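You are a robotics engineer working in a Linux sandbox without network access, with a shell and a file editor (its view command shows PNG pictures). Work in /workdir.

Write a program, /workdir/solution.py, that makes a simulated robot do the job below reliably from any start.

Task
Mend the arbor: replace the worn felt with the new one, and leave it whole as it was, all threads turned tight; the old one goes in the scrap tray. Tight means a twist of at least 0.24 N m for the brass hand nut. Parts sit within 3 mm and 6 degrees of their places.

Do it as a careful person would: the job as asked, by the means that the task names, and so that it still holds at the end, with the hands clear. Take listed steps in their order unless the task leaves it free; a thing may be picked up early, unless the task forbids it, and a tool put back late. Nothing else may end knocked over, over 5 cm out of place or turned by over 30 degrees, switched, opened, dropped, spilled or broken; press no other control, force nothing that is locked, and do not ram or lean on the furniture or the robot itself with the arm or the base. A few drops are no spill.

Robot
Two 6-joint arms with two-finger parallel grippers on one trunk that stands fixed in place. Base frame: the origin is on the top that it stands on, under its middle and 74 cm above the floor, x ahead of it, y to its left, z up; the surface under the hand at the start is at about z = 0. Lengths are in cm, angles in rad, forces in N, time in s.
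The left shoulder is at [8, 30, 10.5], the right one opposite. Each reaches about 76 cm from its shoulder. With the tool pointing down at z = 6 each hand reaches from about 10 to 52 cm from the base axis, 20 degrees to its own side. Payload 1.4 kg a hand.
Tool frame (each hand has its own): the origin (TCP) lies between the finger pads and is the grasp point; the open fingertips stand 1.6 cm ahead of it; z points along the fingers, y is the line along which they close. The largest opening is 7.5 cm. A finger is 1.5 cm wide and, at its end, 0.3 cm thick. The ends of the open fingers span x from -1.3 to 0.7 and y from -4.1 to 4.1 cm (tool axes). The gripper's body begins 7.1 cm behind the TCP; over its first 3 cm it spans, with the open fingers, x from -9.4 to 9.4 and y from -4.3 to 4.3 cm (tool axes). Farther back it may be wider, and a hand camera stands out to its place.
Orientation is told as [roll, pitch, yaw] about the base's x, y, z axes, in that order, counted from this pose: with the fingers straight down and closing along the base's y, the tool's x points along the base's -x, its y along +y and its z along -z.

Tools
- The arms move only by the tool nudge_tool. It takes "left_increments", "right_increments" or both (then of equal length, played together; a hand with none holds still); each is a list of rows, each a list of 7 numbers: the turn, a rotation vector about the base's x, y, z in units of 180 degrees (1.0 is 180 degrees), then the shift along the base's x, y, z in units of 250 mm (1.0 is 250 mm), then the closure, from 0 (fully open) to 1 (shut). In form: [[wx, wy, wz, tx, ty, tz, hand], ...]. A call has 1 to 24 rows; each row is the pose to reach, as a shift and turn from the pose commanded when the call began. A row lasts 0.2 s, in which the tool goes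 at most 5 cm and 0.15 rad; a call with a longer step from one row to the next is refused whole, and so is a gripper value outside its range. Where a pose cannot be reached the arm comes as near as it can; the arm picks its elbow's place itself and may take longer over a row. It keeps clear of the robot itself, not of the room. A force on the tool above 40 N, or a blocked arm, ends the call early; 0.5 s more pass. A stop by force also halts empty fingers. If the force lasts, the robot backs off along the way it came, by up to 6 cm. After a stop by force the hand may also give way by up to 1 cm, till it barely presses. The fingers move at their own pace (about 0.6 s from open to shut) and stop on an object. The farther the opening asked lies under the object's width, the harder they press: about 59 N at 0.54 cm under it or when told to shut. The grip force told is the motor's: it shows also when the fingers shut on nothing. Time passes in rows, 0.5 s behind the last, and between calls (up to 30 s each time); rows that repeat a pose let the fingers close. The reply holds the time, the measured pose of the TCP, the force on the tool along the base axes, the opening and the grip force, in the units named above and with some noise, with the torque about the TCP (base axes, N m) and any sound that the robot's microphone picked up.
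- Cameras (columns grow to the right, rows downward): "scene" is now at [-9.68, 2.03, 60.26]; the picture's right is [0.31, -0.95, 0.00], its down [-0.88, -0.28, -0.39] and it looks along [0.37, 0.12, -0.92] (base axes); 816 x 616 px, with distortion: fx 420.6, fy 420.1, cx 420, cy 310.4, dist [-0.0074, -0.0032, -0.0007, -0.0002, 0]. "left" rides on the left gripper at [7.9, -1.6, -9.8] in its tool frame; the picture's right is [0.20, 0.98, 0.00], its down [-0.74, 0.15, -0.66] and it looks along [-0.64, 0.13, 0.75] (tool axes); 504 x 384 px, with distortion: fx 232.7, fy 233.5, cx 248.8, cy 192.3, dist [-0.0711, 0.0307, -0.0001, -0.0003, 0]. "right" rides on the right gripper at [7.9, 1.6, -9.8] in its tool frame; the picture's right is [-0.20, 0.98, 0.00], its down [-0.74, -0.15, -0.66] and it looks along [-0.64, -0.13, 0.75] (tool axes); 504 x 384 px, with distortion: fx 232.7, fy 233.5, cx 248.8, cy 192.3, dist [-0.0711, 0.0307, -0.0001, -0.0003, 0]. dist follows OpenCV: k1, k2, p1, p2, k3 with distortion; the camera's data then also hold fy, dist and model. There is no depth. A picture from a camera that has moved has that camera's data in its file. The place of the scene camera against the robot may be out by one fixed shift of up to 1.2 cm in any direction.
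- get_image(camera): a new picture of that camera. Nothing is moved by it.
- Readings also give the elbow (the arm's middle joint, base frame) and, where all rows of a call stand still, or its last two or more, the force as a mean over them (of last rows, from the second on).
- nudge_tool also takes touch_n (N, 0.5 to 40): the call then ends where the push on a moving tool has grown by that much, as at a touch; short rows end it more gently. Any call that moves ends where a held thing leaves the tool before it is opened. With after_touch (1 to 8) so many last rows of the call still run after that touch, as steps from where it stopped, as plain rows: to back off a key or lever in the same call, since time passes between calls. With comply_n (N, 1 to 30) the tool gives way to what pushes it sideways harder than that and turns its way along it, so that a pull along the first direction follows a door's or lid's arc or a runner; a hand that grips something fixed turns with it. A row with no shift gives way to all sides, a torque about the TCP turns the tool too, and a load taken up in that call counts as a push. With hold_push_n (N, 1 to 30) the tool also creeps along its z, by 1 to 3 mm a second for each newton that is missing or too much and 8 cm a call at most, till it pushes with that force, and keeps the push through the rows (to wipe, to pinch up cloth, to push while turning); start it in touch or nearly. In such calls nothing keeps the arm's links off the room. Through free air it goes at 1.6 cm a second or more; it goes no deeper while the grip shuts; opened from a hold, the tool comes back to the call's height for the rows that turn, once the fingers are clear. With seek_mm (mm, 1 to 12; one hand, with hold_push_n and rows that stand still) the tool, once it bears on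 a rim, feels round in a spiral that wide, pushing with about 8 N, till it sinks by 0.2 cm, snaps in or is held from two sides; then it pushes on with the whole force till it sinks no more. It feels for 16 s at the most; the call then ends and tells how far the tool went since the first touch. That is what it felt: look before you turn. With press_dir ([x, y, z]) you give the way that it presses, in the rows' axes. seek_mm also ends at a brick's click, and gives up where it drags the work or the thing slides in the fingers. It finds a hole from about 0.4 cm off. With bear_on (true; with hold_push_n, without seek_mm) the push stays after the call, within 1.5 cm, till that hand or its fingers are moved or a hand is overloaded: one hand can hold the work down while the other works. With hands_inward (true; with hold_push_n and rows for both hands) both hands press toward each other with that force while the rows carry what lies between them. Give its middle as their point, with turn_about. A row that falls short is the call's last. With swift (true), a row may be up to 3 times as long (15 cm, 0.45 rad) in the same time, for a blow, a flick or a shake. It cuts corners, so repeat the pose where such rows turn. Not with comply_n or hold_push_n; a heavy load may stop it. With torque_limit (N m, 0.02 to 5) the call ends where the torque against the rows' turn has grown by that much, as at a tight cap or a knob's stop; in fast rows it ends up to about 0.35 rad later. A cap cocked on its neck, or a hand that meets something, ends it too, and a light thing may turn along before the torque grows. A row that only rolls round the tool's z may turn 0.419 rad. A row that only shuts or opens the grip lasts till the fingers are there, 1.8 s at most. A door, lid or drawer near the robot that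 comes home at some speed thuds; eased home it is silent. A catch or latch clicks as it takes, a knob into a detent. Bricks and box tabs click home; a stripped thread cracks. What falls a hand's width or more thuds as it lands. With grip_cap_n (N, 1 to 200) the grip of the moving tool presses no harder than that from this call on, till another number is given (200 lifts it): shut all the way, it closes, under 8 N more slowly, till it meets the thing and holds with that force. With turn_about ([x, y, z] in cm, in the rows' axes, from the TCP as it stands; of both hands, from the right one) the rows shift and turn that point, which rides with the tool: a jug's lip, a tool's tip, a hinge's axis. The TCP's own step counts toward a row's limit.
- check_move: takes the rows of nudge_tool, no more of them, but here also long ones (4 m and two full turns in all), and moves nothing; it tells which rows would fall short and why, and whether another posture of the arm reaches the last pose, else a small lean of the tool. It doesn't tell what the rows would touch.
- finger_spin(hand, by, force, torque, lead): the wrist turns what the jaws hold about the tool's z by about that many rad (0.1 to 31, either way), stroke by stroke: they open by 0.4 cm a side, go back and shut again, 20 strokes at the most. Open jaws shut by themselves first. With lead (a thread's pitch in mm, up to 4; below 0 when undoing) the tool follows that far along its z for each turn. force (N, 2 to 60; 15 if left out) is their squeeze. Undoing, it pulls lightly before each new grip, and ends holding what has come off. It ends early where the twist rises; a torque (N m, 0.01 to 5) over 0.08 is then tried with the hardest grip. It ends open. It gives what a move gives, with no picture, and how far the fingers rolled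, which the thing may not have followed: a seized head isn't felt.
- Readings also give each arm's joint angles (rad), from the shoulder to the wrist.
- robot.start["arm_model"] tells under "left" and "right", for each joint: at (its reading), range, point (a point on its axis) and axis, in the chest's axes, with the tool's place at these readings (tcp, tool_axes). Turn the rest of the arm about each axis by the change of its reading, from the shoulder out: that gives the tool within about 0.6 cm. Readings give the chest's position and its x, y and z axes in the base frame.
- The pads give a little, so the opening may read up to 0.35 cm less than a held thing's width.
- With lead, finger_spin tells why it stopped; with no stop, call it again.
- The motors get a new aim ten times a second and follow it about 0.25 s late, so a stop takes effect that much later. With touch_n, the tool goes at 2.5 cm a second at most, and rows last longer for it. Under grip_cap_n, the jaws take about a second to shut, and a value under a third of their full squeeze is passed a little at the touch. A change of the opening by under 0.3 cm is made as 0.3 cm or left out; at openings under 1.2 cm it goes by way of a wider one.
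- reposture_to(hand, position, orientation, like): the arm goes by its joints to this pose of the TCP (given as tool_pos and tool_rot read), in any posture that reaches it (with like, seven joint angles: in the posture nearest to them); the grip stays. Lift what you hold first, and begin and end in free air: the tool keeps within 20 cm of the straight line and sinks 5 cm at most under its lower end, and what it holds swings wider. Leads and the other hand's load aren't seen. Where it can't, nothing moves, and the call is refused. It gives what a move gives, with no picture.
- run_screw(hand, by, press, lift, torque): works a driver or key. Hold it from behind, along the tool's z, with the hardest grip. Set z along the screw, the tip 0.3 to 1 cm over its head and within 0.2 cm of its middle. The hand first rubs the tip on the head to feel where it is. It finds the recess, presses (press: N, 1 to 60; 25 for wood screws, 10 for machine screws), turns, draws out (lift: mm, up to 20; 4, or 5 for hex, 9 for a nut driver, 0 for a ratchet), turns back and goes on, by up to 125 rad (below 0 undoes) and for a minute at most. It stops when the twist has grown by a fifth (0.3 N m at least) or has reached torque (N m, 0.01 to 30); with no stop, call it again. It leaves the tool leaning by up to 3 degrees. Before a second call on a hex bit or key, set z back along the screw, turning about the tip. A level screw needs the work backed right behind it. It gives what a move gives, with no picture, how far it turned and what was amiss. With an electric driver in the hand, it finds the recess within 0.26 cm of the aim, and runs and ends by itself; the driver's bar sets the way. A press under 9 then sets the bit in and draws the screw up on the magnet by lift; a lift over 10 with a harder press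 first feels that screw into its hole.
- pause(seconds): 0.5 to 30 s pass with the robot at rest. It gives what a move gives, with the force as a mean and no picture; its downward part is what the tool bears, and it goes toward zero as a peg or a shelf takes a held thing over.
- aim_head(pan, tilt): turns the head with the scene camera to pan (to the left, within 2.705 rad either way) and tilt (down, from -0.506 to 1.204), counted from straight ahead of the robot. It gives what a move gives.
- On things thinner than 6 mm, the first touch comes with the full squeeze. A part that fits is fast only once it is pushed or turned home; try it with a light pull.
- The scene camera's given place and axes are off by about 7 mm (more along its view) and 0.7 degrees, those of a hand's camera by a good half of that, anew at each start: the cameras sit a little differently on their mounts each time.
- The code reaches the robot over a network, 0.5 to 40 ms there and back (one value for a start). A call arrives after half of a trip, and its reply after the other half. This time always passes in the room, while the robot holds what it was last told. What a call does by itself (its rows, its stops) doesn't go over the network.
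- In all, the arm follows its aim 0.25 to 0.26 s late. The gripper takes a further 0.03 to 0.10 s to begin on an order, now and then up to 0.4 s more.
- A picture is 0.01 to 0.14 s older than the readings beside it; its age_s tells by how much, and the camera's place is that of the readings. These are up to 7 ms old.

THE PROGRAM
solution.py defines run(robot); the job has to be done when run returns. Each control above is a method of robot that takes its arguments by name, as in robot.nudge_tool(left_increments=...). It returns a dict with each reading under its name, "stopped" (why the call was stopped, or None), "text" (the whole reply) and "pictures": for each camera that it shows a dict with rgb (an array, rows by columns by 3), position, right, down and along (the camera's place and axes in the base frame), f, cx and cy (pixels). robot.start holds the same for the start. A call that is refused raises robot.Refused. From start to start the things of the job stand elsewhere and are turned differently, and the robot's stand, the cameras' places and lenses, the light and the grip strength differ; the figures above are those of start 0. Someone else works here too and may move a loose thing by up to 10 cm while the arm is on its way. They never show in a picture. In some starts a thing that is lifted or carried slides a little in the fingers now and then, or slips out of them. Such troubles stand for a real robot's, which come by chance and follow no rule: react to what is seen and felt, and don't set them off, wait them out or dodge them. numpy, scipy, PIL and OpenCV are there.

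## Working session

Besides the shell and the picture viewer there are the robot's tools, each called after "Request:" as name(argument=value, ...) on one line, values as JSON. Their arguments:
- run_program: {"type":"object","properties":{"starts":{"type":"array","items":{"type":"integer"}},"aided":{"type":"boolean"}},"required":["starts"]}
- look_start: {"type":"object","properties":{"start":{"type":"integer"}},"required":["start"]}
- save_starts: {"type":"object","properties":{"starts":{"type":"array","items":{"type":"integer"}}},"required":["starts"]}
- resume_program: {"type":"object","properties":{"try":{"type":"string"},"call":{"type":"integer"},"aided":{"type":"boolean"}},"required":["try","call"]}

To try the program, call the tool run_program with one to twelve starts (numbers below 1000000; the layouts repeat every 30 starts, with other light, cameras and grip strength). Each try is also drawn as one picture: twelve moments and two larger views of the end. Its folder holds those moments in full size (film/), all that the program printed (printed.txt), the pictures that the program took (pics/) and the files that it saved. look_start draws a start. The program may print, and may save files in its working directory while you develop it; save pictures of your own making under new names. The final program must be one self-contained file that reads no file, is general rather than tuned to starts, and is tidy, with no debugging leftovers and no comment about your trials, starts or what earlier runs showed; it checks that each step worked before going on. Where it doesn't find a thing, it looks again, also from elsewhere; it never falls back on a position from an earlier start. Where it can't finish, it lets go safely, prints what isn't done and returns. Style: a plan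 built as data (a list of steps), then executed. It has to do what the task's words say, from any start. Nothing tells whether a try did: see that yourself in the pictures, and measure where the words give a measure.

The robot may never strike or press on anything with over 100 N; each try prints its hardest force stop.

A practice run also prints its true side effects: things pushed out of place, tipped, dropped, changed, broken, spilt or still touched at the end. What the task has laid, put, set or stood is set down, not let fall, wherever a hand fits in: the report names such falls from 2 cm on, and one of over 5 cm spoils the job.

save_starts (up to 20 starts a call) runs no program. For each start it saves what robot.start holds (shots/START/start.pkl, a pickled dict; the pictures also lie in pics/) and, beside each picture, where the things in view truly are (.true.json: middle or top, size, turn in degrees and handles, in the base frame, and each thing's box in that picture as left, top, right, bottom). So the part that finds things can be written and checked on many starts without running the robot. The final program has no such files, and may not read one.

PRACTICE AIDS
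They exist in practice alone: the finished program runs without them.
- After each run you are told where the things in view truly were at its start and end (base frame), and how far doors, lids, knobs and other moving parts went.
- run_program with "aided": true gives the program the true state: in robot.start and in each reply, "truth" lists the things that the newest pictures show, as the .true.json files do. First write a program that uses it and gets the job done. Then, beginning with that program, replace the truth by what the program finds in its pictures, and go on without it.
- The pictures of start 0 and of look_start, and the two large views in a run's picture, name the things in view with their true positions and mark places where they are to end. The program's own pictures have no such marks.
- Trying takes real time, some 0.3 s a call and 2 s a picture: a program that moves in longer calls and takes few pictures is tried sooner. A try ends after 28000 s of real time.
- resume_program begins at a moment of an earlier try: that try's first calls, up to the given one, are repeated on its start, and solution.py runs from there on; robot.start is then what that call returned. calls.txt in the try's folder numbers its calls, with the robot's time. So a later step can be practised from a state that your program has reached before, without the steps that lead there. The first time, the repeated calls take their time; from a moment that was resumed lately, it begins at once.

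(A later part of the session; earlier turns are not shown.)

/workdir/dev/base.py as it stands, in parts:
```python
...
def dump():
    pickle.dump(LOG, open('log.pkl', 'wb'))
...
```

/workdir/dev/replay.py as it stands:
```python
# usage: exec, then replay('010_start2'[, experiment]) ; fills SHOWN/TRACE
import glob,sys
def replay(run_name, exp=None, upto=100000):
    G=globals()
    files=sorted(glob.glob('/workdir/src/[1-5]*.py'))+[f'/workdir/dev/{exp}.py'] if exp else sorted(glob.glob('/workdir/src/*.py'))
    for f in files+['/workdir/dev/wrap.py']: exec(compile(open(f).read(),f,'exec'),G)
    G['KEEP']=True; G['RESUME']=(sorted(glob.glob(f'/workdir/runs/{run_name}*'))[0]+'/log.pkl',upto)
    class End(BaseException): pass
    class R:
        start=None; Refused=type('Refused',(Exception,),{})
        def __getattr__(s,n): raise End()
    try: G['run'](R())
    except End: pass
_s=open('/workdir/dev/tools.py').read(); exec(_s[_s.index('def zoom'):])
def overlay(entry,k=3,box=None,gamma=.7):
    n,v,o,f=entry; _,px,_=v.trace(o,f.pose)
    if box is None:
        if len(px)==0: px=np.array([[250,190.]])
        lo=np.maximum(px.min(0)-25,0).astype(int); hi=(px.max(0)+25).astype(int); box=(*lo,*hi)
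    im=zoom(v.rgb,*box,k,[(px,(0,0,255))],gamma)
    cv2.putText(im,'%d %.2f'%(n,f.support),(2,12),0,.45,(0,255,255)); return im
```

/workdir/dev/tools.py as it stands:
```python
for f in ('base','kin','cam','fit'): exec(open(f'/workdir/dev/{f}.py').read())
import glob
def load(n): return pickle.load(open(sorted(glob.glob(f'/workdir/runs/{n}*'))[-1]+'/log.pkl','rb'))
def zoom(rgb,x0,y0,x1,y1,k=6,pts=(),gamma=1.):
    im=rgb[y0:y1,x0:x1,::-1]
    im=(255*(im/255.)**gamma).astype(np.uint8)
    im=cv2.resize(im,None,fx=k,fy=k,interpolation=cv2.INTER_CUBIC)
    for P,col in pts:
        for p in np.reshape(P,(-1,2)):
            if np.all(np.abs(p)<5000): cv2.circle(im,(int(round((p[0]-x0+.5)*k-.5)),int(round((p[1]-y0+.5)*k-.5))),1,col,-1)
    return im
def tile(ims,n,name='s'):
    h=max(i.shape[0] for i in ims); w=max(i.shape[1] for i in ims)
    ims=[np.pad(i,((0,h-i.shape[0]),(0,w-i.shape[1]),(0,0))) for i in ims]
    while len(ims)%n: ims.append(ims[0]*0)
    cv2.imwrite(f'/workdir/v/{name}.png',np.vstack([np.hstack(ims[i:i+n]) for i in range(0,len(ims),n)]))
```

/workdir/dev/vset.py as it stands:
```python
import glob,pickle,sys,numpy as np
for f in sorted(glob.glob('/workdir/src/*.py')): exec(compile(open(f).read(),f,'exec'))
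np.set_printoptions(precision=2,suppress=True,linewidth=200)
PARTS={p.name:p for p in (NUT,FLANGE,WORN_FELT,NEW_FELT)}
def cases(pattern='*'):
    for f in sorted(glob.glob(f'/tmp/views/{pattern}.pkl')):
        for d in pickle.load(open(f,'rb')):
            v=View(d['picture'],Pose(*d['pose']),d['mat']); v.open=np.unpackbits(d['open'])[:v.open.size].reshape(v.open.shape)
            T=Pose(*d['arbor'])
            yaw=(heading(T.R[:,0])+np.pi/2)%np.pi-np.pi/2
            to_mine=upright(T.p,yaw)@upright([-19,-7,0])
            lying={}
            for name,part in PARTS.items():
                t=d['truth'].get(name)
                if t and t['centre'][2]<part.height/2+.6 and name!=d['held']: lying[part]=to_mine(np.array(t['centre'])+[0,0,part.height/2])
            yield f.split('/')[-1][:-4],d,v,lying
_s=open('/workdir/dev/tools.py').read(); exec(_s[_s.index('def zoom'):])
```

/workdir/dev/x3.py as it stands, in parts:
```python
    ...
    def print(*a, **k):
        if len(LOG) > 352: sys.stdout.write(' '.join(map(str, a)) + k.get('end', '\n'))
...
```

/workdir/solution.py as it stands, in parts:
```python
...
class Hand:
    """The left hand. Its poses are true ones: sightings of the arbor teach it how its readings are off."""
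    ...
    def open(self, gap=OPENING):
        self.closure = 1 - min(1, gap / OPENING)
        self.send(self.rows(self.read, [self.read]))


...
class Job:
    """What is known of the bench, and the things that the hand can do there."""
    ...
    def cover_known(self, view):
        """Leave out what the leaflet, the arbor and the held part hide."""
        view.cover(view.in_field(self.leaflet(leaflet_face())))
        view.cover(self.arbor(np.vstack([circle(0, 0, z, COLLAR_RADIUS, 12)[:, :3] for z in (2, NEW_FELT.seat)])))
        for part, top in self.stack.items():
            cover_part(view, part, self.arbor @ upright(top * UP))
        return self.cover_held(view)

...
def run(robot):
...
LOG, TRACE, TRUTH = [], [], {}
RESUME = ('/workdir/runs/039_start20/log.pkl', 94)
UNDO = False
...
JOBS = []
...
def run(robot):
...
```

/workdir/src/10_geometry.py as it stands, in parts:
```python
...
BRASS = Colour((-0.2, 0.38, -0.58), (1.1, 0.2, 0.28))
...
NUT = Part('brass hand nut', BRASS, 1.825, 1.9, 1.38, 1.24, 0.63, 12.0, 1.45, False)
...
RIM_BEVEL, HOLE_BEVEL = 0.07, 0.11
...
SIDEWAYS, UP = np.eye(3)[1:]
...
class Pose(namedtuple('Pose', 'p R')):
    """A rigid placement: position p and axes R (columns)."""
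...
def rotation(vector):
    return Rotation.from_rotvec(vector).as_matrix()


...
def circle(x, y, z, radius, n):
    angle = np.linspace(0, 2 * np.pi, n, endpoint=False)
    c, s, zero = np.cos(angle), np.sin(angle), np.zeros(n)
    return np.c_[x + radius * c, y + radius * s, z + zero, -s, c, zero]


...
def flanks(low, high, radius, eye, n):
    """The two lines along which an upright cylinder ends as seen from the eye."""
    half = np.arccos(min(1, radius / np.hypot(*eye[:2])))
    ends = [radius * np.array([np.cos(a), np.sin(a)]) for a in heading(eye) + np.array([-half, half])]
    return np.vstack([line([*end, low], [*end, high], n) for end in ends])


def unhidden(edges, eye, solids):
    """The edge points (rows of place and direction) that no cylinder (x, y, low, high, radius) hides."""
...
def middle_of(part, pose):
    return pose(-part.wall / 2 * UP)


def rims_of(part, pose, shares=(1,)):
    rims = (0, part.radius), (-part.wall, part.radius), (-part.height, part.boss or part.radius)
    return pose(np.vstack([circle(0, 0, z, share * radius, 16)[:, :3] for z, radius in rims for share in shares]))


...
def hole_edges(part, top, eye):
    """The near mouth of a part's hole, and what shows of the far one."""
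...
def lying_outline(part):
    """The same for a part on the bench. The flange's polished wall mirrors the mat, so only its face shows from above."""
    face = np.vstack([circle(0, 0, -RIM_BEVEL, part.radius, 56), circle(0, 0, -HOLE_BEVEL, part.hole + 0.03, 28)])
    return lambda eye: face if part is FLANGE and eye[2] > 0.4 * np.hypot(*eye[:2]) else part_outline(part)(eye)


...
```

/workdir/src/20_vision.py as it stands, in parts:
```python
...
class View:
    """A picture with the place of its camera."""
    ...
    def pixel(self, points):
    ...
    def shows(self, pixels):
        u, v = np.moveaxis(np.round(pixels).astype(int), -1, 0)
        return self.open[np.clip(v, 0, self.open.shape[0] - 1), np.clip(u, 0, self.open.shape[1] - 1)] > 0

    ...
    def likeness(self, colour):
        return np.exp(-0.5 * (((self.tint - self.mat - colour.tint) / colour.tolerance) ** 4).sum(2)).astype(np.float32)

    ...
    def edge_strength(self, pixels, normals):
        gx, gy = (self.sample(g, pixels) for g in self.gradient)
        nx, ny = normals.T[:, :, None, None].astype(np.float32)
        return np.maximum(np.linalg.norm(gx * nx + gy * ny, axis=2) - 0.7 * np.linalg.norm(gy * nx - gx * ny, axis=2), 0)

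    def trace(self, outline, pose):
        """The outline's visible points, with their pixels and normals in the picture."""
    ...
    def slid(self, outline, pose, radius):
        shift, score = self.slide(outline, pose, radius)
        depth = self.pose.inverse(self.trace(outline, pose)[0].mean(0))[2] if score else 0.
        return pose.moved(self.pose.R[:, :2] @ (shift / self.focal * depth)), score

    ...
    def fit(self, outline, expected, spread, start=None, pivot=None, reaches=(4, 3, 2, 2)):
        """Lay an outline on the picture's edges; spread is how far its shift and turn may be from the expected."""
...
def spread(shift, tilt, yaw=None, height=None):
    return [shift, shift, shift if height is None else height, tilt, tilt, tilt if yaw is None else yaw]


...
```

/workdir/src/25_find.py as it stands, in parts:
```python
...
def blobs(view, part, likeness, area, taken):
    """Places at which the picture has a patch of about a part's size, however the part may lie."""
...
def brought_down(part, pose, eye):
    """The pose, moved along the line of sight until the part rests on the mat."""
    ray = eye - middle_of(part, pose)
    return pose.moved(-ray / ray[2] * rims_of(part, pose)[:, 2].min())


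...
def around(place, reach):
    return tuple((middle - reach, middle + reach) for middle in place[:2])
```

```bash
cd /workdir; n=$(grep -n "left the tool" runs/041_start20/trace.txt | head -1 | cut -d: -f1); sed -n "$((n+5)),$((n+120))p" runs/041_start20/trace.txt | grep -v "come_above\|^recover\|^pick_up" | cut -c1-170
```

```text
 #95 pic left [('brass', [13.4, 15.6, 1.0], 180)]
 find brass hand nut [13.25 15.38  0.69] axis[ 0. -0. -1.] [(0.78, 142), (0.77, 141), (0.71, 126)] 30
  #96 t201 n1 d [0. 0. 0.] w0.00 -> [17.57 17.17 16.77] yaw0.798 F [-0.4, 0.1, 1.3] Mz -0.03 gap 5.3
 come_to_pick brass hand nut
    #98 t205 n8 d [-3.14 -0.82 -8.57] w0.07 -> [14.4  16.47  8.38] yaw0.892 F [-1.3, -1.8, 2.0] Mz 0.02 gap 5.3
 come_to_pick = ([13.83 16.    1.93  1.93  0.7 ],0.80)
   #99 pic left
   find new felt [ 9.25 10.09  1.29] axis[ 0. -0.  1.] [(0.82, 120)] 1
   find brass hand nut [12.7  15.51  0.69] axis[-0.  0. -1.] [(0.81, 157), (0.81, 156), (0.81, 112)] 10
   #100 t208 n14 d [-0.47  0.01 -3.68] w-0.00 -> [13.9  16.38  4.52] yaw0.887 F [-0.5, -0.6, 0.2] Mz -0.01 gap 5.3
   #101 pic left
   find new felt [ 9.32 10.03  1.31] axis[ 0.01 -0.01  1.  ] [(0.85, 116), (0.16, 93)] 2
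   find brass hand nut [12.76 15.4   0.69] axis[ 0. -0. -1.] [(0.84, 111), (0.79, 154), (0.25, 77)] 4
   #102 t212 n11 d [ 0.14 -0.04  0.18] w0.00 -> [14.04 16.34  4.7 ] yaw0.883 F [-0.1, -0.7, -0.7] Mz 0.04 gap 5.3
   #103 pic left
   find new felt [ 9.32 10.05  1.31] axis[ 0.01 -0.01  1.  ] [(0.89, 117)] 1
   find brass hand nut [12.77 15.42  0.69] axis[ 0. -0. -1.] [(0.82, 113), (0.79, 155)] 2
  #104 t213 n4 d [-0.03  0.01 -2.1 ] w0.00 -> [14.09 16.31  2.68] yaw0.881 F [1.0, 0.1, 1.7] Mz -0.08 gap 5.3
  #105 pic left
  find new felt [9.34 9.98 1.31] axis[ 0.01 -0.01  1.  ] [(0.8, 109)] 1
  find brass hand nut [12.77 15.31  0.7 ] axis[ 0. -0. -1.] [(0.81, 111), (0.76, 154)] 2
  #106 t214 n1 d [-0.05 -0.05 -0.06] w0.00 -> [14.04 16.33  2.67] yaw0.887 F [-0.3, 0.2, -0.5] Mz -0.04 gap 5.3
   #107 t216 n1 d [0. 0. 0.] w0.00 -> [14.05 16.33  2.67] yaw0.887 F [-0.5, 0.2, -0.3] Mz 0.02 gap 3.49
  #108 t218 n6 d [-0.05  0.01  5.71] w0.00 -> [13.96 16.42  7.86] yaw0.889 F [0.4, 0.2, -2.0] Mz -0.01 gap 3.49
   #109 pic left [('brass', [13.3, 15.7, 6.1], 179)]
  grasp [-1.01  0.    2.6 ] tilt[-39.4   0. ] [(0.5, 122), (0.63, 125), (0.63, 125)]
  #110 t219 n1 d [-0.    0.    0.34] w0.00 -> [13.95 16.43  8.26] yaw0.890 F [-0.1, -1.2, -3.0] Mz 0.01 gap 3.49
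 come_over array 0.00 array
    #112 t226 n24 d [ 7.74  3.11 -0.11] w-1.84 -> [21.48 19.54  8.39] yaw-1.325 F [2.2, -1.4, 0.9] Mz 0.07 gap 3.49
    #113 t227 n1 d [-0.44  0.01 -0.21] w-0.07 -> [21.14 19.58  8.13] yaw-1.395 F [0.6, -1.1, 0.6] Mz 0.06 gap 3.49
 come_over = [21. 19.  0.]
   #114 pic left [('brass', [21.3, 18.4, 7.0], 100)]
  grasp [-0.89  0.02  2.75] tilt[-30.7  -0. ] [(0.55, 122), (0.77, 124), (0.78, 125)]
 set_down [21. 19.  0.]
   #115 t229 n3 d [-0.27  1.74 -3.36] w0.01 -> [20.81 21.48  4.7 ] yaw-1.398 F [-0.1, -1.8, 1.8] Mz 0.09 gap 3.49
   #116 t230 n4 d [ 0.17 -0.21 -1.12] w0.00 -> [21.   21.06  3.65] yaw-1.402 F [2.6, 3.2, 0.7] Mz -0.07 gap 3.49
    #117 t231 n1 d [0. 0. 0.] w0.00 -> [20.99 21.16  3.58] yaw-1.400 F [0.3, 0.7, 0.1] Mz 0.03 gap 5.0
   #118 t233 n4 d [-0.05  0.    4.55] w0.00 -> [20.94 21.02  8.22] yaw-1.405 F [-0.8, -1.5, -2.1] Mz 0.03 gap 5.0
   #119 pic left [('brass', [21.3, 20.5, 1.8], 90)]
   find brass hand nut None [(0.63, 117), (0.6, 116), (0.58, 120)] 10
   TROUBLE in set_down the brass hand nut is not where it should be [(0.52, 116), (0.57, 160), (0.43, 160)]
  #120 t234 n1 d [0. 0. 0.] w0.00 -> [20.92 20.94  8.3 ] yaw-1.409 F [0.5, 0.2, -0.6] Mz 0.01 gap 7.5
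 #121 pic left
 find brass hand nut [20.73 20.45  1.86] axis[ 0.28 -0.96  0.05] [(0.76, 160), (0.76, 160), (0.75, 118)] 20
  #122 t236 n1 d [0. 0. 0.] w0.00 -> [20.89 20.97  8.27] yaw-1.405 F [-0.7, 0.1, -1.3] Mz 0.02 gap 5.39
 come_to_pick brass hand nut
    #124 t239 n7 d [-0.13  0.3  -0.52] w0.12 -> [20.86 21.33  7.75] yaw-1.274 F [-1.1, 0.5, -2.0] Mz -0.01 gap 5.39
 come_to_pick = ([20.69 20.59  2.7  -0.71  0.  ],1.45)
   #125 pic left
   find brass hand nut [21.41 19.65  1.28] axis[-0. -0.  1.] [(0.67, 131), (0.57, 120), (0.57, 118)] 10
   TROUBLE in steer the brass hand nut lies otherwise than it seemed [(0.56, 162), (0.52, 162), (0.57, 120)]
  #126 t241 n1 d [0. 0. 0.] w0.00 -> [20.94 21.19  7.79] yaw-1.266 F [0.1, 0.1, 0.5] Mz -0.01 gap 7.5
  #127 t242 n1 d [0. 0. 0.] w0.00 -> [20.95 21.19  7.79] yaw-1.265 F [0.2, -0.6, 0.1] Mz 0.0 gap 5.39
 come_to_pick brass hand nut
    #129 t245 n8 d [ 0.41 -0.8   0.06] w0.99 -> [21.42 20.34  7.9 ] yaw-0.283 F [0.8, 0.8, 0.3] Mz -0.07 gap 5.39
 come_to_pick = ([21.26 19.69  2.12  0.3   0.  ],1.45)
   #130 pic left
   find brass hand nut None [(0.38, 119), (0.37, 165), (0.37, 125)] 10
   TROUBLE in steer the brass hand nut is not where it should be [(0.34, 161), (0.26, 124), (0.35, 164)]
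  #131 t247 n1 d [0. 0. 0.] w0.00 -> [21.42 20.37  7.9 ] yaw-0.283 F [1.0, -0.4, -0.5] Mz -0.03 gap 7.5
 #132 pic left
 find brass hand nut None [(0.73, 78), (0.45, 125), (0.43, 164)] 20
 #133 pic scene
 find brass hand nut None [(0.86, 133), (0.84, 131), (0.68, 41)] 30
 #134 t251 n4 d [-0.06  0.05  9.23] w-0.29 -> [21.34 20.63 17.07] yaw-0.567 F [-1.0, 2.4, -3.4] Mz 0.12 gap 7.5
 #135 pic left
 find brass hand nut None [(0.54, 143), (0.54, 125), (0.47, 151)] 20
 #136 t256 n12 d [-0.09 -0.3   0.13] w1.49 -> [21.26 20.22 17.29] yaw0.913 F [1.5, -0.5, 1.4] Mz 0.02 gap 7.5
 #137 pic left
 find brass hand nut None [(0.62, 126), (0.59, 129), (0.56, 126)] 30
 #138 t263 n24 d [ 0.21  0.17 -0.32] w-2.86 -> [21.44 20.32 16.93] yaw-1.949 F [0.7, -0.5, 1.0] Mz 0.03 gap 7.5
 #139 t264 n1 d [-0.   -0.   -0.02] w-0.12 -> [21.56 20.35 16.86] yaw-2.065 F [1.1, -1.0, 0.4] Mz 0.05 gap 7.5
 #140 pic left
 find brass hand nut None [(0.64, 129), (0.63, 139), (0.63, 138)] 10
 #141 pic scene
 find brass hand nut None [(0.86, 133), (0.83, 131), (0.57, 164)] 20
 #142 t269 n11 d [ -2.31 -12.75   0.22] w1.01 -> [19.15  7.83 17.21] yaw-1.059 F [-2.5, 6.6, -3.9] Mz 0.1 gap 7.5
 #143 pic left
 #144 t272 n12 d [-0.07 -0.37  0.02] w1.50 -> [19.07  7.22 17.13] yaw0.436 F [-0.4, -0.2, -1.7] Mz -0.05 gap 7.5
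 #145 pic left
 find brass hand nut [21.57 20.59  0.7 ] axis[ 0. -0. -1.] [(0.81, 91), (0.65, 112), (0.65, 108)] 10
  #146 t274 n1 d [0. 0. 0.] w0.00 -> [19.11  7.26 17.08] yaw0.442 F [0.9, -1.3, 0.3] Mz 0.02 gap 5.39
 come_to_pick brass hand nut
    #148 t279 n16 d [ 3.19 14.84 -8.89] w0.88 -> [22.27 22.11  8.3 ] yaw1.347 F [1.3, -1.9, 1.4] Mz 0.02 gap 5.39
 come_to_pick = ([21.81 21.4   1.94  1.83  0.7 ],0.80)
   #149 pic left
   find brass hand nut None [(0.46, 162), (0.43, 125), (0.38, 159)] 10
   TROUBLE in steer the brass hand nut is not where it should be [(0.38, 157), (0.23, 116), (0.32, 119)]
  #150 t281 n1 d [0. 0. 0.] w0.00 -> [22.27 22.1   8.3 ] yaw1.347 F [0.2, -0.3, 0.5] Mz 0.0 gap 7.5
 #151 pic left
 find brass hand nut None [(0.58, 125), (0.41, 125), (0.4, 158)] 10
 #152 pic scene
 find brass hand nut None [(0.75, 131), (0.69, 131), (0.59, 164)] 20
 #153 t287 n15 d [-0.5   0.04  8.87] w-1.74 -> [21.79 22.11 17.01] yaw-0.483 F [0.2, 1.1, -1.6] Mz 0.01 gap 7.5
 #154 pic left
 find brass hand nut None [(0.57, 141), (0.56, 123), (0.5, 125)] 20
 #155 t291 n12 d [-0.27 -0.12  0.18] w1.49 -> [21.59 22.03 17.32] yaw0.996 F [1.1, -1.5, 1.0] Mz -0.02 gap 7.5
```

```bash
cd /workdir; cat > dev/gather.py <<'E'
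# gather views + truth from aided runs -> /tmp/views/RUN.pkl
import sys,os,pickle,glob
exec(open('/workdir/dev/replay.py').read())
name=sys.argv[1]
import numpy as np
G=globals()
exec(compile(open(f'/workdir/runs/{name}/solution.py').read(),'sol','exec'),G); UNDO=False
KEEP=True; RESUME=(f'/workdir/runs/{name}/log.pkl',100000)
OUT=[]
def note(view,cam):
    job=JOBS[0]
    if view.mat is None or job.arbor is None or job.leaflet is None: return
    v=copy(view); v.open=view.open.copy(); job.cover_known(v)
    tr={t['name']:t for t in LOG[-1][2].get('truth',[])}
    OUT.append(dict(n=len(LOG)-1,cam=cam,picture=v.picture,pose=tuple(v.pose),mat=v.mat,open=np.packbits(v.open),truth=tr,arbor=tuple(job.arbor),held=job.held and job.held.name,loose={p.name:getattr(x,'p',x) for p,x in job.loose.items()}, tool=tuple(job.hand.tool), mount=tuple(job.hand.mount), gap=job.hand.gap, grasp=job.grasp and tuple(job.grasp)))
_look=Hand.look
def look(self):
    v=_look(self); note(v,'left'); return v
Hand.look=look
_ov=Job.overview
def ov(self):
    v=_ov(self); note(v,'scene'); return v
Job.overview=ov
class End(BaseException): pass
class R:
    start=None; Refused=type('Refused',(Exception,),{})
    def __getattr__(s,n): raise End()
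try: run(R())
except End: pass
os.makedirs('/tmp/views',exist_ok=True)
pickle.dump(OUT,open(f'/tmp/views/{name}.pkl','wb')); print(name,len(OUT))
E
python3 dev/gather.py 041_start20 | tail -1; python3 /tmp/c6.py $(for n in 119 121 125 130 132 133 135 137 140 145 149 151 154 ; do echo 041_start20:$n:n; done) | sed 's/np.float64//g' | cut -c1-200
```

```text
041_start20 48
041_start20 119 brass hand nut [21.17 20.02  1.8 ] 90 blobs [[20.97 18.77  0.95]] all [[21.0, 19.0, 1.0]]
    False [] [(0.46, 126, 0.3, 0, -0.47), (0.42, 136, 0.27, 180, -0.09)]
    True [] [(0.66, 116, 0.54, 91, -0.4), (0.59, 120, 0.55, 41, -0.36), (0.57, 160, 0.5, 89, -0.2)]
041_start20 121 brass hand nut [21.17 20.02  1.8 ] 90 blobs [[20.97 18.77  0.95]] all [[22.0, 19.0, 1.0], [21.0, 22.0, 1.0]]
    False [] [(0.41, 125, 0.35, 0, -0.43), (0.38, 136, 0.25, 180, -0.13)]
    True [(1.13)] [(0.73, 116, 0.56, 91, -0.51), (0.6, 119, 0.56, 40, -0.4), (0.54, 160, 0.51, 89, -0.23)]
041_start20 125 brass hand nut [21.17 20.02  1.8 ] 90 blobs [[21.32 19.47  0.95]] all [[22.0, 19.0, 1.0]]
    False [(1.14)] [(0.55, 119, 0.59, 0, 0.07), (0.41, 162, 0.61, 180, 0.27)]
    True [(1.24)] [(0.69, 132, 0.68, 90, -0.38), (0.57, 162, 0.62, 165, 0.15), (0.57, 162, 0.63, 165, 0.06)]
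041_start20 130 brass hand nut [21.17 20.02  1.8 ] 90 blobs [[21.67 19.47  0.95]] all [[22.0, 20.0, 1.0], [17.0, 35.0, 1.0]]
    False [] [(0.34, 119, 0.49, 0, -0.12), (0.3, 164, 0.54, 180, 0.08)]
    True [] [(0.48, 125, 0.61, 86, -0.08), (0.47, 122, 0.71, 85, 0.03), (0.37, 163, 0.54, 167, 0.0)]
041_start20 132 brass hand nut [21.17 20.02  1.8 ] 90 blobs [[21.67 19.47  0.95]] all [[22.0, 20.0, 1.0], [17.0, 35.0, 1.0]]
    False [] [(0.35, 119, 0.48, 0, -0.12), (0.29, 164, 0.56, 180, 0.08)]
    True [] [(0.45, 122, 0.74, 85, 0.01), (0.44, 125, 0.65, 87, 0.33), (0.42, 164, 0.58, 163, -0.5)]
041_start20 133 brass hand nut [21.17 20.02  1.8 ] 90 blobs [[22.72 21.22  0.95]] all [[23.0, 21.0, 1.0], [41.0, 34.0, 1.0], [39.0, 35.0, 1.0]]
    False [] [(0.41, 119, 0.47, 0, -0.03), (0.34, 164, 0.46, 180, -0.01)]
    True [] [(0.86, 133, 0.63, 101, -0.07), (0.82, 131, 0.64, 102, -0.1), (0.64, 118, 0.46, 31, 0.02)]
041_start20 135 brass hand nut [21.17 20.02  1.8 ] 90 blobs [[21.32 20.17  0.95]] all [[22.0, 20.0, 1.0], [20.0, 36.0, 1.0]]
    False [] [(0.39, 165, 0.59, 180, -0.06), (0.32, 121, 0.56, 0, -0.02)]
    True [] [(0.62, 130, 0.71, 96, -0.08), (0.54, 143, 0.65, 84, -0.06), (0.46, 123, 0.6, 45, -0.16)]
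041_start20 137 brass hand nut [21.17 20.02  1.8 ] 90 blobs [[21.32 20.17  0.95]] all [[22.0, 21.0, 1.0], [21.0, 35.0, 1.0], [36.0, 34.0, 1.0]]
    False [] [(0.46, 166, 0.45, 180, -0.04), (0.42, 122, 0.41, 0, -0.01)]
    True [] [(0.57, 126, 0.52, 94, -0.05), (0.54, 161, 0.44, 145, -0.07), (0.54, 162, 0.42, 148, -0.0)]
041_start20 140 brass hand nut [21.17 20.02  1.8 ] 90 blobs [[21.67 19.47  0.95]] all [[22.0, 19.0, 1.0]]
    False [] [(0.36, 166, 0.63, 180, -0.07), (0.33, 122, 0.61, 0, -0.04)]
    True [] [(0.64, 129, 0.77, 91, -0.1), (0.59, 131, 0.7, 96, 0.04), (0.58, 118, 0.63, 37, -0.06)]
041_start20 145 brass hand nut [21.17 20.02  1.8 ] 90 blobs [[21.32 20.52  0.95]] all [[21.0, 20.0, 1.0]]
    False [(1.2), (1.05)] [(0.65, 112, 0.45, 180, 0.01), (0.61, 92, 0.44, 0, -0.11)]
    True [] [(0.81, 91, 0.52, 89, -0.08), (0.64, 106, 0.44, 168, 0.05), (0.63, 109, 0.45, 168, 0.09)]
041_start20 149 brass hand nut [21.17 20.02  1.8 ] 90 blobs [[20.62 19.82  0.95]] all [[21.0, 20.0, 1.0]]
    False [] [(0.38, 159, 0.54, 180, -0.1), (0.24, 116, 0.51, 0, -0.22)]
    True [] [(0.46, 162, 0.46, 137, -0.27), (0.42, 125, 0.71, 85, 0.07), (0.37, 107, 0.67, 93, -0.05)]
041_start20 151 brass hand nut [21.17 20.02  1.8 ] 90 blobs [[20.62 19.82  0.95]] all [[21.0, 19.0, 1.0]]
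    False [] [(0.33, 159, 0.53, 180, -0.11), (0.22, 116, 0.49, 0, -0.13)]
    True [] [(0.53, 125, 0.72, 86, 0.03), (0.46, 125, 0.61, 89, -0.03), (0.46, 149, 0.52, 175, 0.12)]
041_start20 154 brass hand nut [21.17 20.02  1.8 ] 90 blobs [[21.32 20.17  0.95]] all [[22.0, 20.0, 1.0], [18.0, 35.0, 1.0]]
    False [] [(0.46, 166, 0.6, 180, -0.02), (0.33, 122, 0.59, 0, -0.02)]
    True [] [(0.62, 130, 0.65, 95, 0.12), (0.58, 141, 0.67, 84, -0.01), (0.54, 123, 0.81, 80, -0.09)]
```

View /workdir/v/a.png

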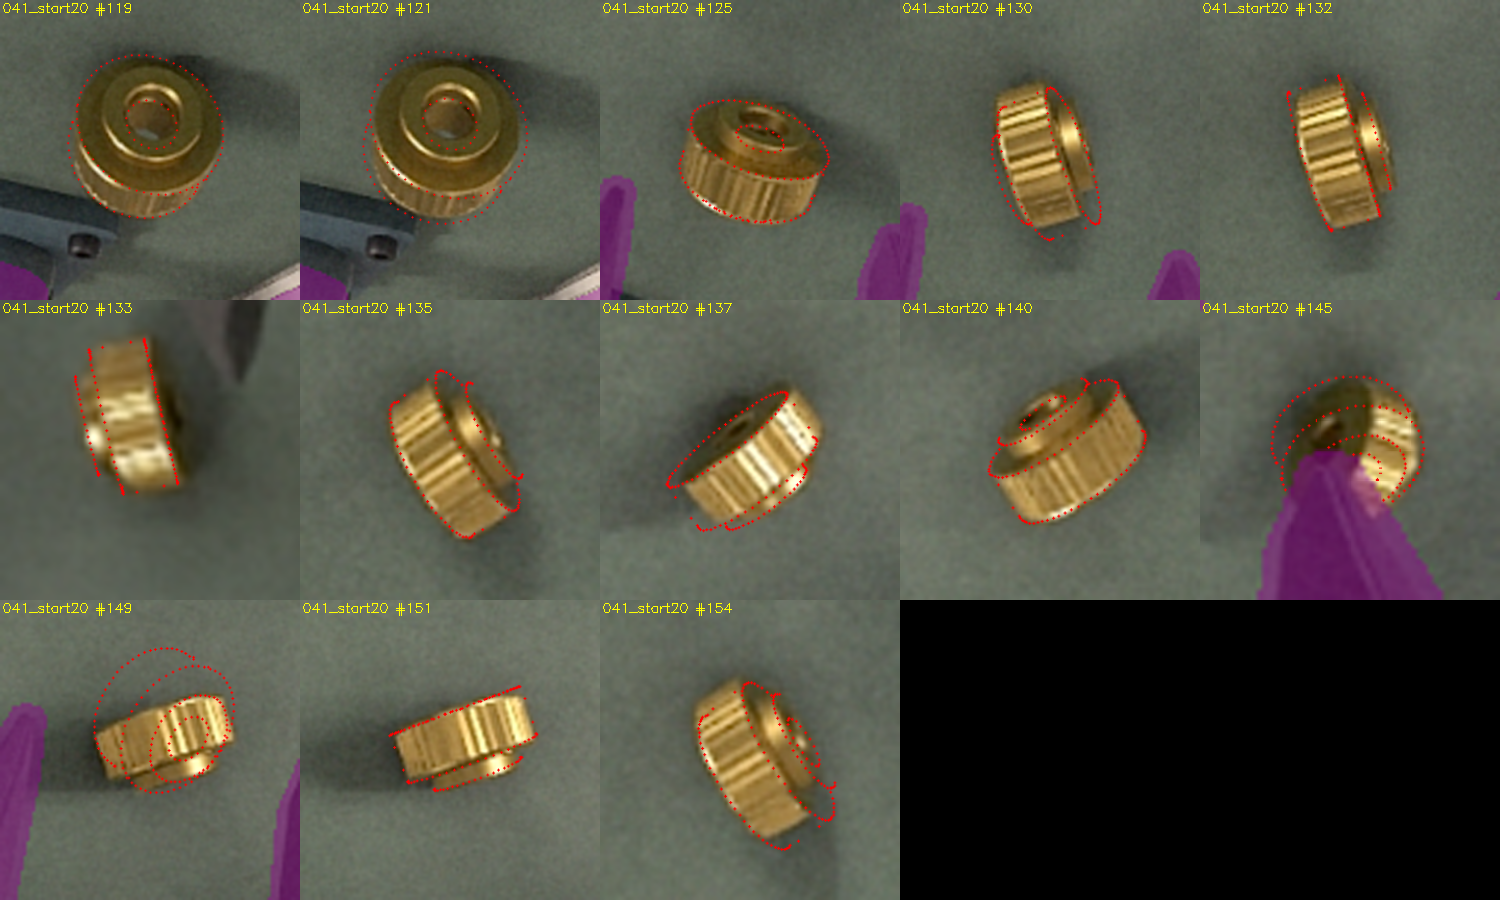

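```bash
cd /workdir; cat > /tmp/c8.py <<'E'
exec(open('/workdir/dev/vset.py').read())
ims=[]
for run_,d,v,lying in cases('041_start20'):
    if d['n'] not in (119,125,130,135,137,140,151,154): continue
    L=v.likeness(BRASS); m=View({**v.picture,'rgb':np.dstack([L*255]*3)},v.pose); m.open=v.open
    b=blobs(v,NUT,L,around([21,20],3),[])[0]; o=lying_outline(NUT); eye=v.pose.p
    R=rotation(-1.33*UP)@rotation(np.pi/2*SIDEWAYS)
    g=brought_down(NUT,Pose(b+.7*R[:,2],R),eye); g=brought_down(NUT,m.slid(o,g,14)[0],eye)
    f1=m.fit(o,g,spread(.7,.05,.2,.3),None,middle_of(NUT,g),(8,6,4,3))
    f=v.fit(o,f1.pose,spread(.3,.03),None,middle_of(NUT,g),(3,2,2))
    print(d['n'],[(round(x.support,2),middle_of(NUT,x.pose),x.pose.R[:,2]) for x in (f1,f)],d['truth'][NUT.name])
    px=v.pixel(middle_of(NUT,f.pose)[None])[0].astype(int); r=int(1.4*v.focal[0]*1.9/np.linalg.norm(b-eye))
    box=(px[0]-r,px[1]-r,px[0]+r,px[1]+r)
    ims.append(cv2.resize(zoom(v.rgb,*box,12,[(v.trace(o,f.pose)[1],(255,0,0))],.8),(380,380),interpolation=cv2.INTER_AREA))
    ims.append(cv2.resize(zoom(m.rgb.astype(np.uint8),*box,12,[(v.trace(o,f1.pose)[1],(0,0,255))],.8),(380,380),interpolation=cv2.INTER_AREA))
tile(ims,4,'a')
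E
python3 /tmp/c8.py | cut -c1-330
```

```text
119 [(0.81, array([21.16, 19.37,  1.09]), array([ 0.23, -0.97, -0.04])), (0.87, array([21.07, 19.6 ,  1.28]), array([ 0.21, -0.98, -0.02]))] {'name': 'brass hand nut', 'centre': [21.3, 20.5, 1.8], 'size': [3.6, 3.6, 1.9], 'yaw': 13.0, 'tilt': 90, 'foot_top_z': [-0.5, 4.1]}
125 [(0.79, array([21.48, 19.49,  1.23]), array([ 0.2 , -0.98,  0.03])), (0.76, array([21.46, 19.55,  1.26]), array([ 0.2 , -0.98,  0.02]))] {'name': 'brass hand nut', 'centre': [21.3, 20.5, 1.8], 'size': [3.6, 3.6, 1.9], 'yaw': 13.0, 'tilt': 90, 'foot_top_z': [-0.5, 4.1]}
130 [(0.58, array([21.18, 19.67,  2.03]), array([ 0.19, -0.98,  0.08])), (0.42, array([21.28, 19.63,  2.  ]), array([ 0.16, -0.99,  0.06]))] {'name': 'brass hand nut', 'centre': [21.3, 20.5, 1.8], 'size': [3.6, 3.6, 1.9], 'yaw': 13.0, 'tilt': 90, 'foot_top_z': [-0.5, 4.1]}
135 [(0.57, array([21.34, 19.93,  1.96]), array([ 0.2 , -0.97,  0.11])), (0.52, array([21.43, 19.88,  2.  ]), array([ 0.19, -0.98,  0.11]))] {'name': 'brass hand nut', 'centre': [21.3, 20.5, 1.8], 'size': [3.6, 3.6, 1.9], 'yaw': 13.0, 'tilt': 90, 'foot_top_z': [-0.5, 4.1]}
137 [(0.57, array([21.31, 19.96,  1.62]), array([ 0.16, -0.98, -0.09])), (0.5, array([21.32, 19.99,  1.68]), array([ 0.18, -0.98, -0.07]))] {'name': 'brass hand nut', 'centre': [21.3, 20.5, 1.8], 'size': [3.6, 3.6, 1.9], 'yaw': 13.0, 'tilt': 90, 'foot_top_z': [-0.5, 4.1]}
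140 [(0.48, array([21.55, 19.92,  1.79]), array([ 0.18, -0.98,  0.06])), (0.56, array([21.52, 19.88,  1.73]), array([ 0.19, -0.98,  0.05]))] {'name': 'brass hand nut', 'centre': [21.3, 20.5, 1.8], 'size': [3.6, 3.6, 1.9], 'yaw': 13.0, 'tilt': 90, 'foot_top_z': [-0.5, 4.1]}
151 [(0.69, array([20.84, 19.68,  1.99]), array([ 0.2 , -0.98, -0.02])), (0.51, array([20.96, 19.66,  1.92]), array([ 0.2 , -0.98,  0.  ]))] {'name': 'brass hand nut', 'centre': [21.3, 20.5, 1.8], 'size': [3.6, 3.6, 1.9], 'yaw': 13.0, 'tilt': 90, 'foot_top_z': [-0.5, 4.1]}
154 [(0.61, array([21.34, 19.96,  2.01]), array([ 0.16, -0.98,  0.13])), (0.47, array([21.38, 19.87,  1.95]), array([ 0.15, -0.98,  0.14]))] {'name': 'brass hand nut', 'centre': [21.3, 20.5, 1.8], 'size': [3.6, 3.6, 1.9], 'yaw': 13.0, 'tilt': 90, 'foot_top_z': [-0.5, 4.1]}
```

View /workdir/v/a.png

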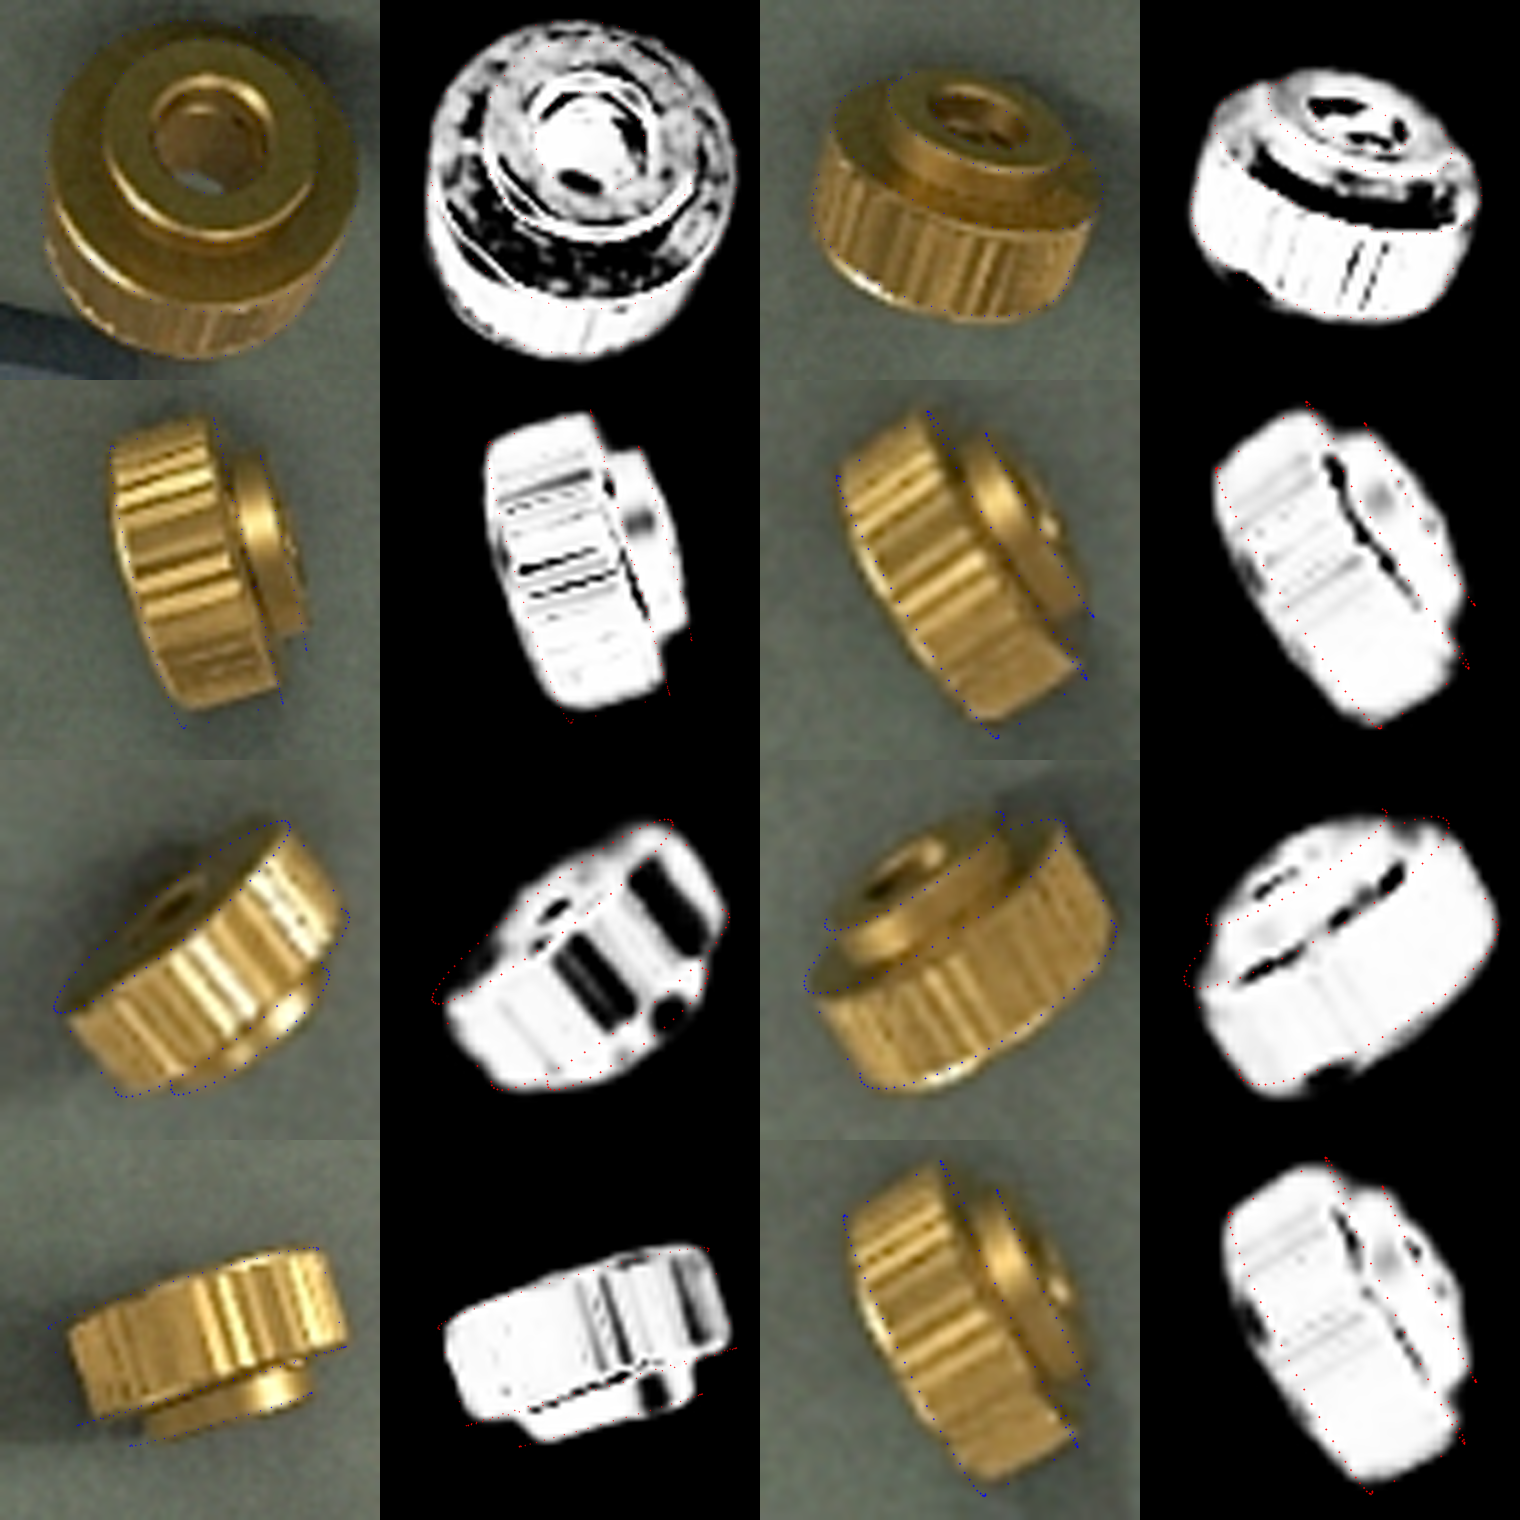

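```bash
cd /workdir; cat > /tmp/c9.py <<'E'
exec(open('/workdir/dev/vset.py').read())
ims=[]
for run_,d,v,lying in cases('041_start20'):
    if d['n'] in (125,130,151,109,114,105):
        if d['held']: c=(Pose(*d['tool'])@Pose(*d['grasp']))([0,0,-.7])
        else: c=blobs(v,NUT,v.likeness(BRASS),around([21,20] if d['n']>110 else [13,15.5],3),[])[0]
        px=v.pixel(c[None])[0].astype(int); r=int(1.5*v.focal[0]*1.9/np.linalg.norm(c-v.pose.p))
        im=v.rgb[px[1]-r:px[1]+r,px[0]-r:px[0]+r,::-1].astype(np.float32)
        im=np.clip((im-40)*2.2,0,255).astype(np.uint8)
        ims.append(cv2.resize(im,(480,480),interpolation=cv2.INTER_CUBIC))
tile(ims,3,'a')
E
python3 /tmp/c9.py | cut -c1-330
```

```text
(no output)
```

View /workdir/v/a.png

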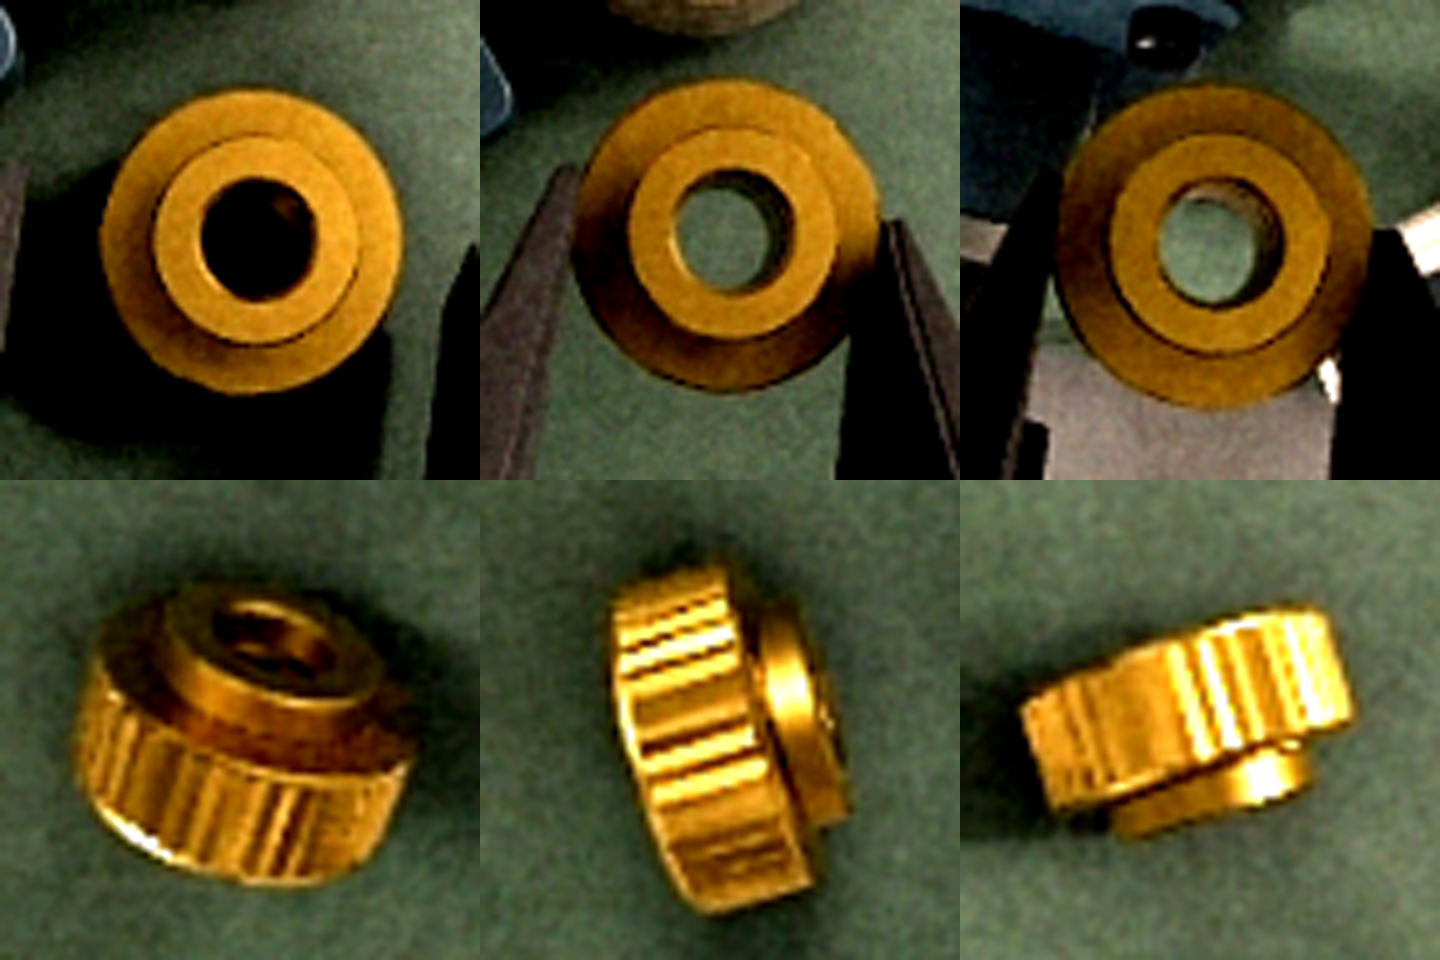

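```bash
cd /workdir; cat > /tmp/c10.py <<'E'
exec(open('/workdir/dev/vset.py').read())
def model(P):
    rt,rl,wall,rb,h,rh=P
    def o(eye):
        low,high=-wall,-RIM_BEVEL
        e=np.vstack([circle(0,0,high,rt,64),circle(0,0,low,rl,56),flanks(low,high,(rt+rl)/2,eye,6),circle(0,0,RIM_BEVEL-h,rb,48)])
        return np.vstack([unhidden(e,eye,[(0,0,low,high,min(rt,rl)),(0,0,-h,low,rb)]),hole_edges(NUT._replace(hole=rh,height=h),0,eye)])
    return o
S=[]; P0=np.array([1.825,1.825,1.38,1.24,1.9,.63]); k=0
for run_,d,v,lying in [*cases('041_start20'),*cases('039_start[12][70]'),*cases('039_start[38]')]:
    t=d['truth'].get(NUT.name)
    if not t or d['held'] or d['cam']!='left' or t['centre'][2]>2: continue
    L=v.likeness(BRASS); B=blobs(v,NUT,L,around(t['centre'],3),[])
    if not len(B) or np.linalg.norm(B[0]-v.pose.p)>27: continue
    b=B[0]; eye=v.pose.p; o=model([1.8,1.75,1.3,1.2,1.9,.63]); m=View({**v.picture,'rgb':np.dstack([L*255]*3)},v.pose); m.open=v.open
    R=rotation(-1.36*UP)@rotation(np.radians(t['tilt'])*SIDEWAYS)
    g=brought_down(NUT,Pose(b+.7*R[:,2],R),eye); g=brought_down(NUT,m.slid(o,g,14)[0],eye)
    if v.shows(v.pixel(rims_of(NUT,g))).mean()<.9: continue
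    g=brought_down(NUT,v.slid(o,g,4)[0],eye)
    S.append((t['tilt'],v,g))
import collections; print(collections.Counter(s[0] for s in S))
def ev(P):
    o=model(P); r=collections.defaultdict(list)
    for tilt,v,g in S:
        f=v.fit(o,g,spread(.5,.01,.05,.1),None,middle_of(NUT,g),(3,2,2)); _,px,n=v.trace(o,f.pose)
        r[tilt].append((f.support,np.minimum(v.edge_strength(px[:,None],n),.1).mean()*10,rims_of(NUT,f.pose)[:,2].min()))
    return {k:np.mean(x,0) for k,x in r.items()}
sc=lambda r:sum(x[0]+x[1] for x in r.values())
P=P0.copy(); best=ev(P); print(P,best)
for step in (.08,.04,.04,.02):
    for i in range(6):
        for sg in (-1,1):
            while True:
                Q=P.copy(); Q[i]+=sg*step; r=ev(Q)
                if sc(r)>sc(best)+.002: P,best=Q,r
                else: break
    print(P.round(3).tolist(),best)
E
python3 /tmp/c10.py
```

```text
Counter({0: 23, 90: 20, 180: 17})
[1.82 1.82 1.38 1.24 1.9  0.63] {180: array([ 0.66,  0.82, -0.12]), 90: array([ 0.62,  0.73, -0.09]), 0: array([ 0.86,  0.96, -0.11])}
[1.825, 1.745, 1.46, 1.16, 1.98, 0.63] {180: array([ 0.74,  0.83, -0.08]), 90: array([ 0.64,  0.75, -0.07]), 0: array([ 0.87,  0.96, -0.06])}
[1.745, 1.745, 1.38, 1.16, 1.94, 0.63] {180: array([0.81, 0.86, 0.04]), 90: array([ 0.73,  0.78, -0.02]), 0: array([0.91, 0.96, 0.15])}
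[1.745, 1.745, 1.38, 1.16, 1.94, 0.63] {180: array([0.81, 0.86, 0.04]), 90: array([ 0.73,  0.78, -0.02]), 0: array([0.91, 0.96, 0.15])}
[1.745, 1.765, 1.36, 1.16, 1.92, 0.63] {180: array([0.8 , 0.86, 0.  ]), 90: array([ 0.76,  0.79, -0.02]), 0: array([0.9 , 0.96, 0.14])}
```

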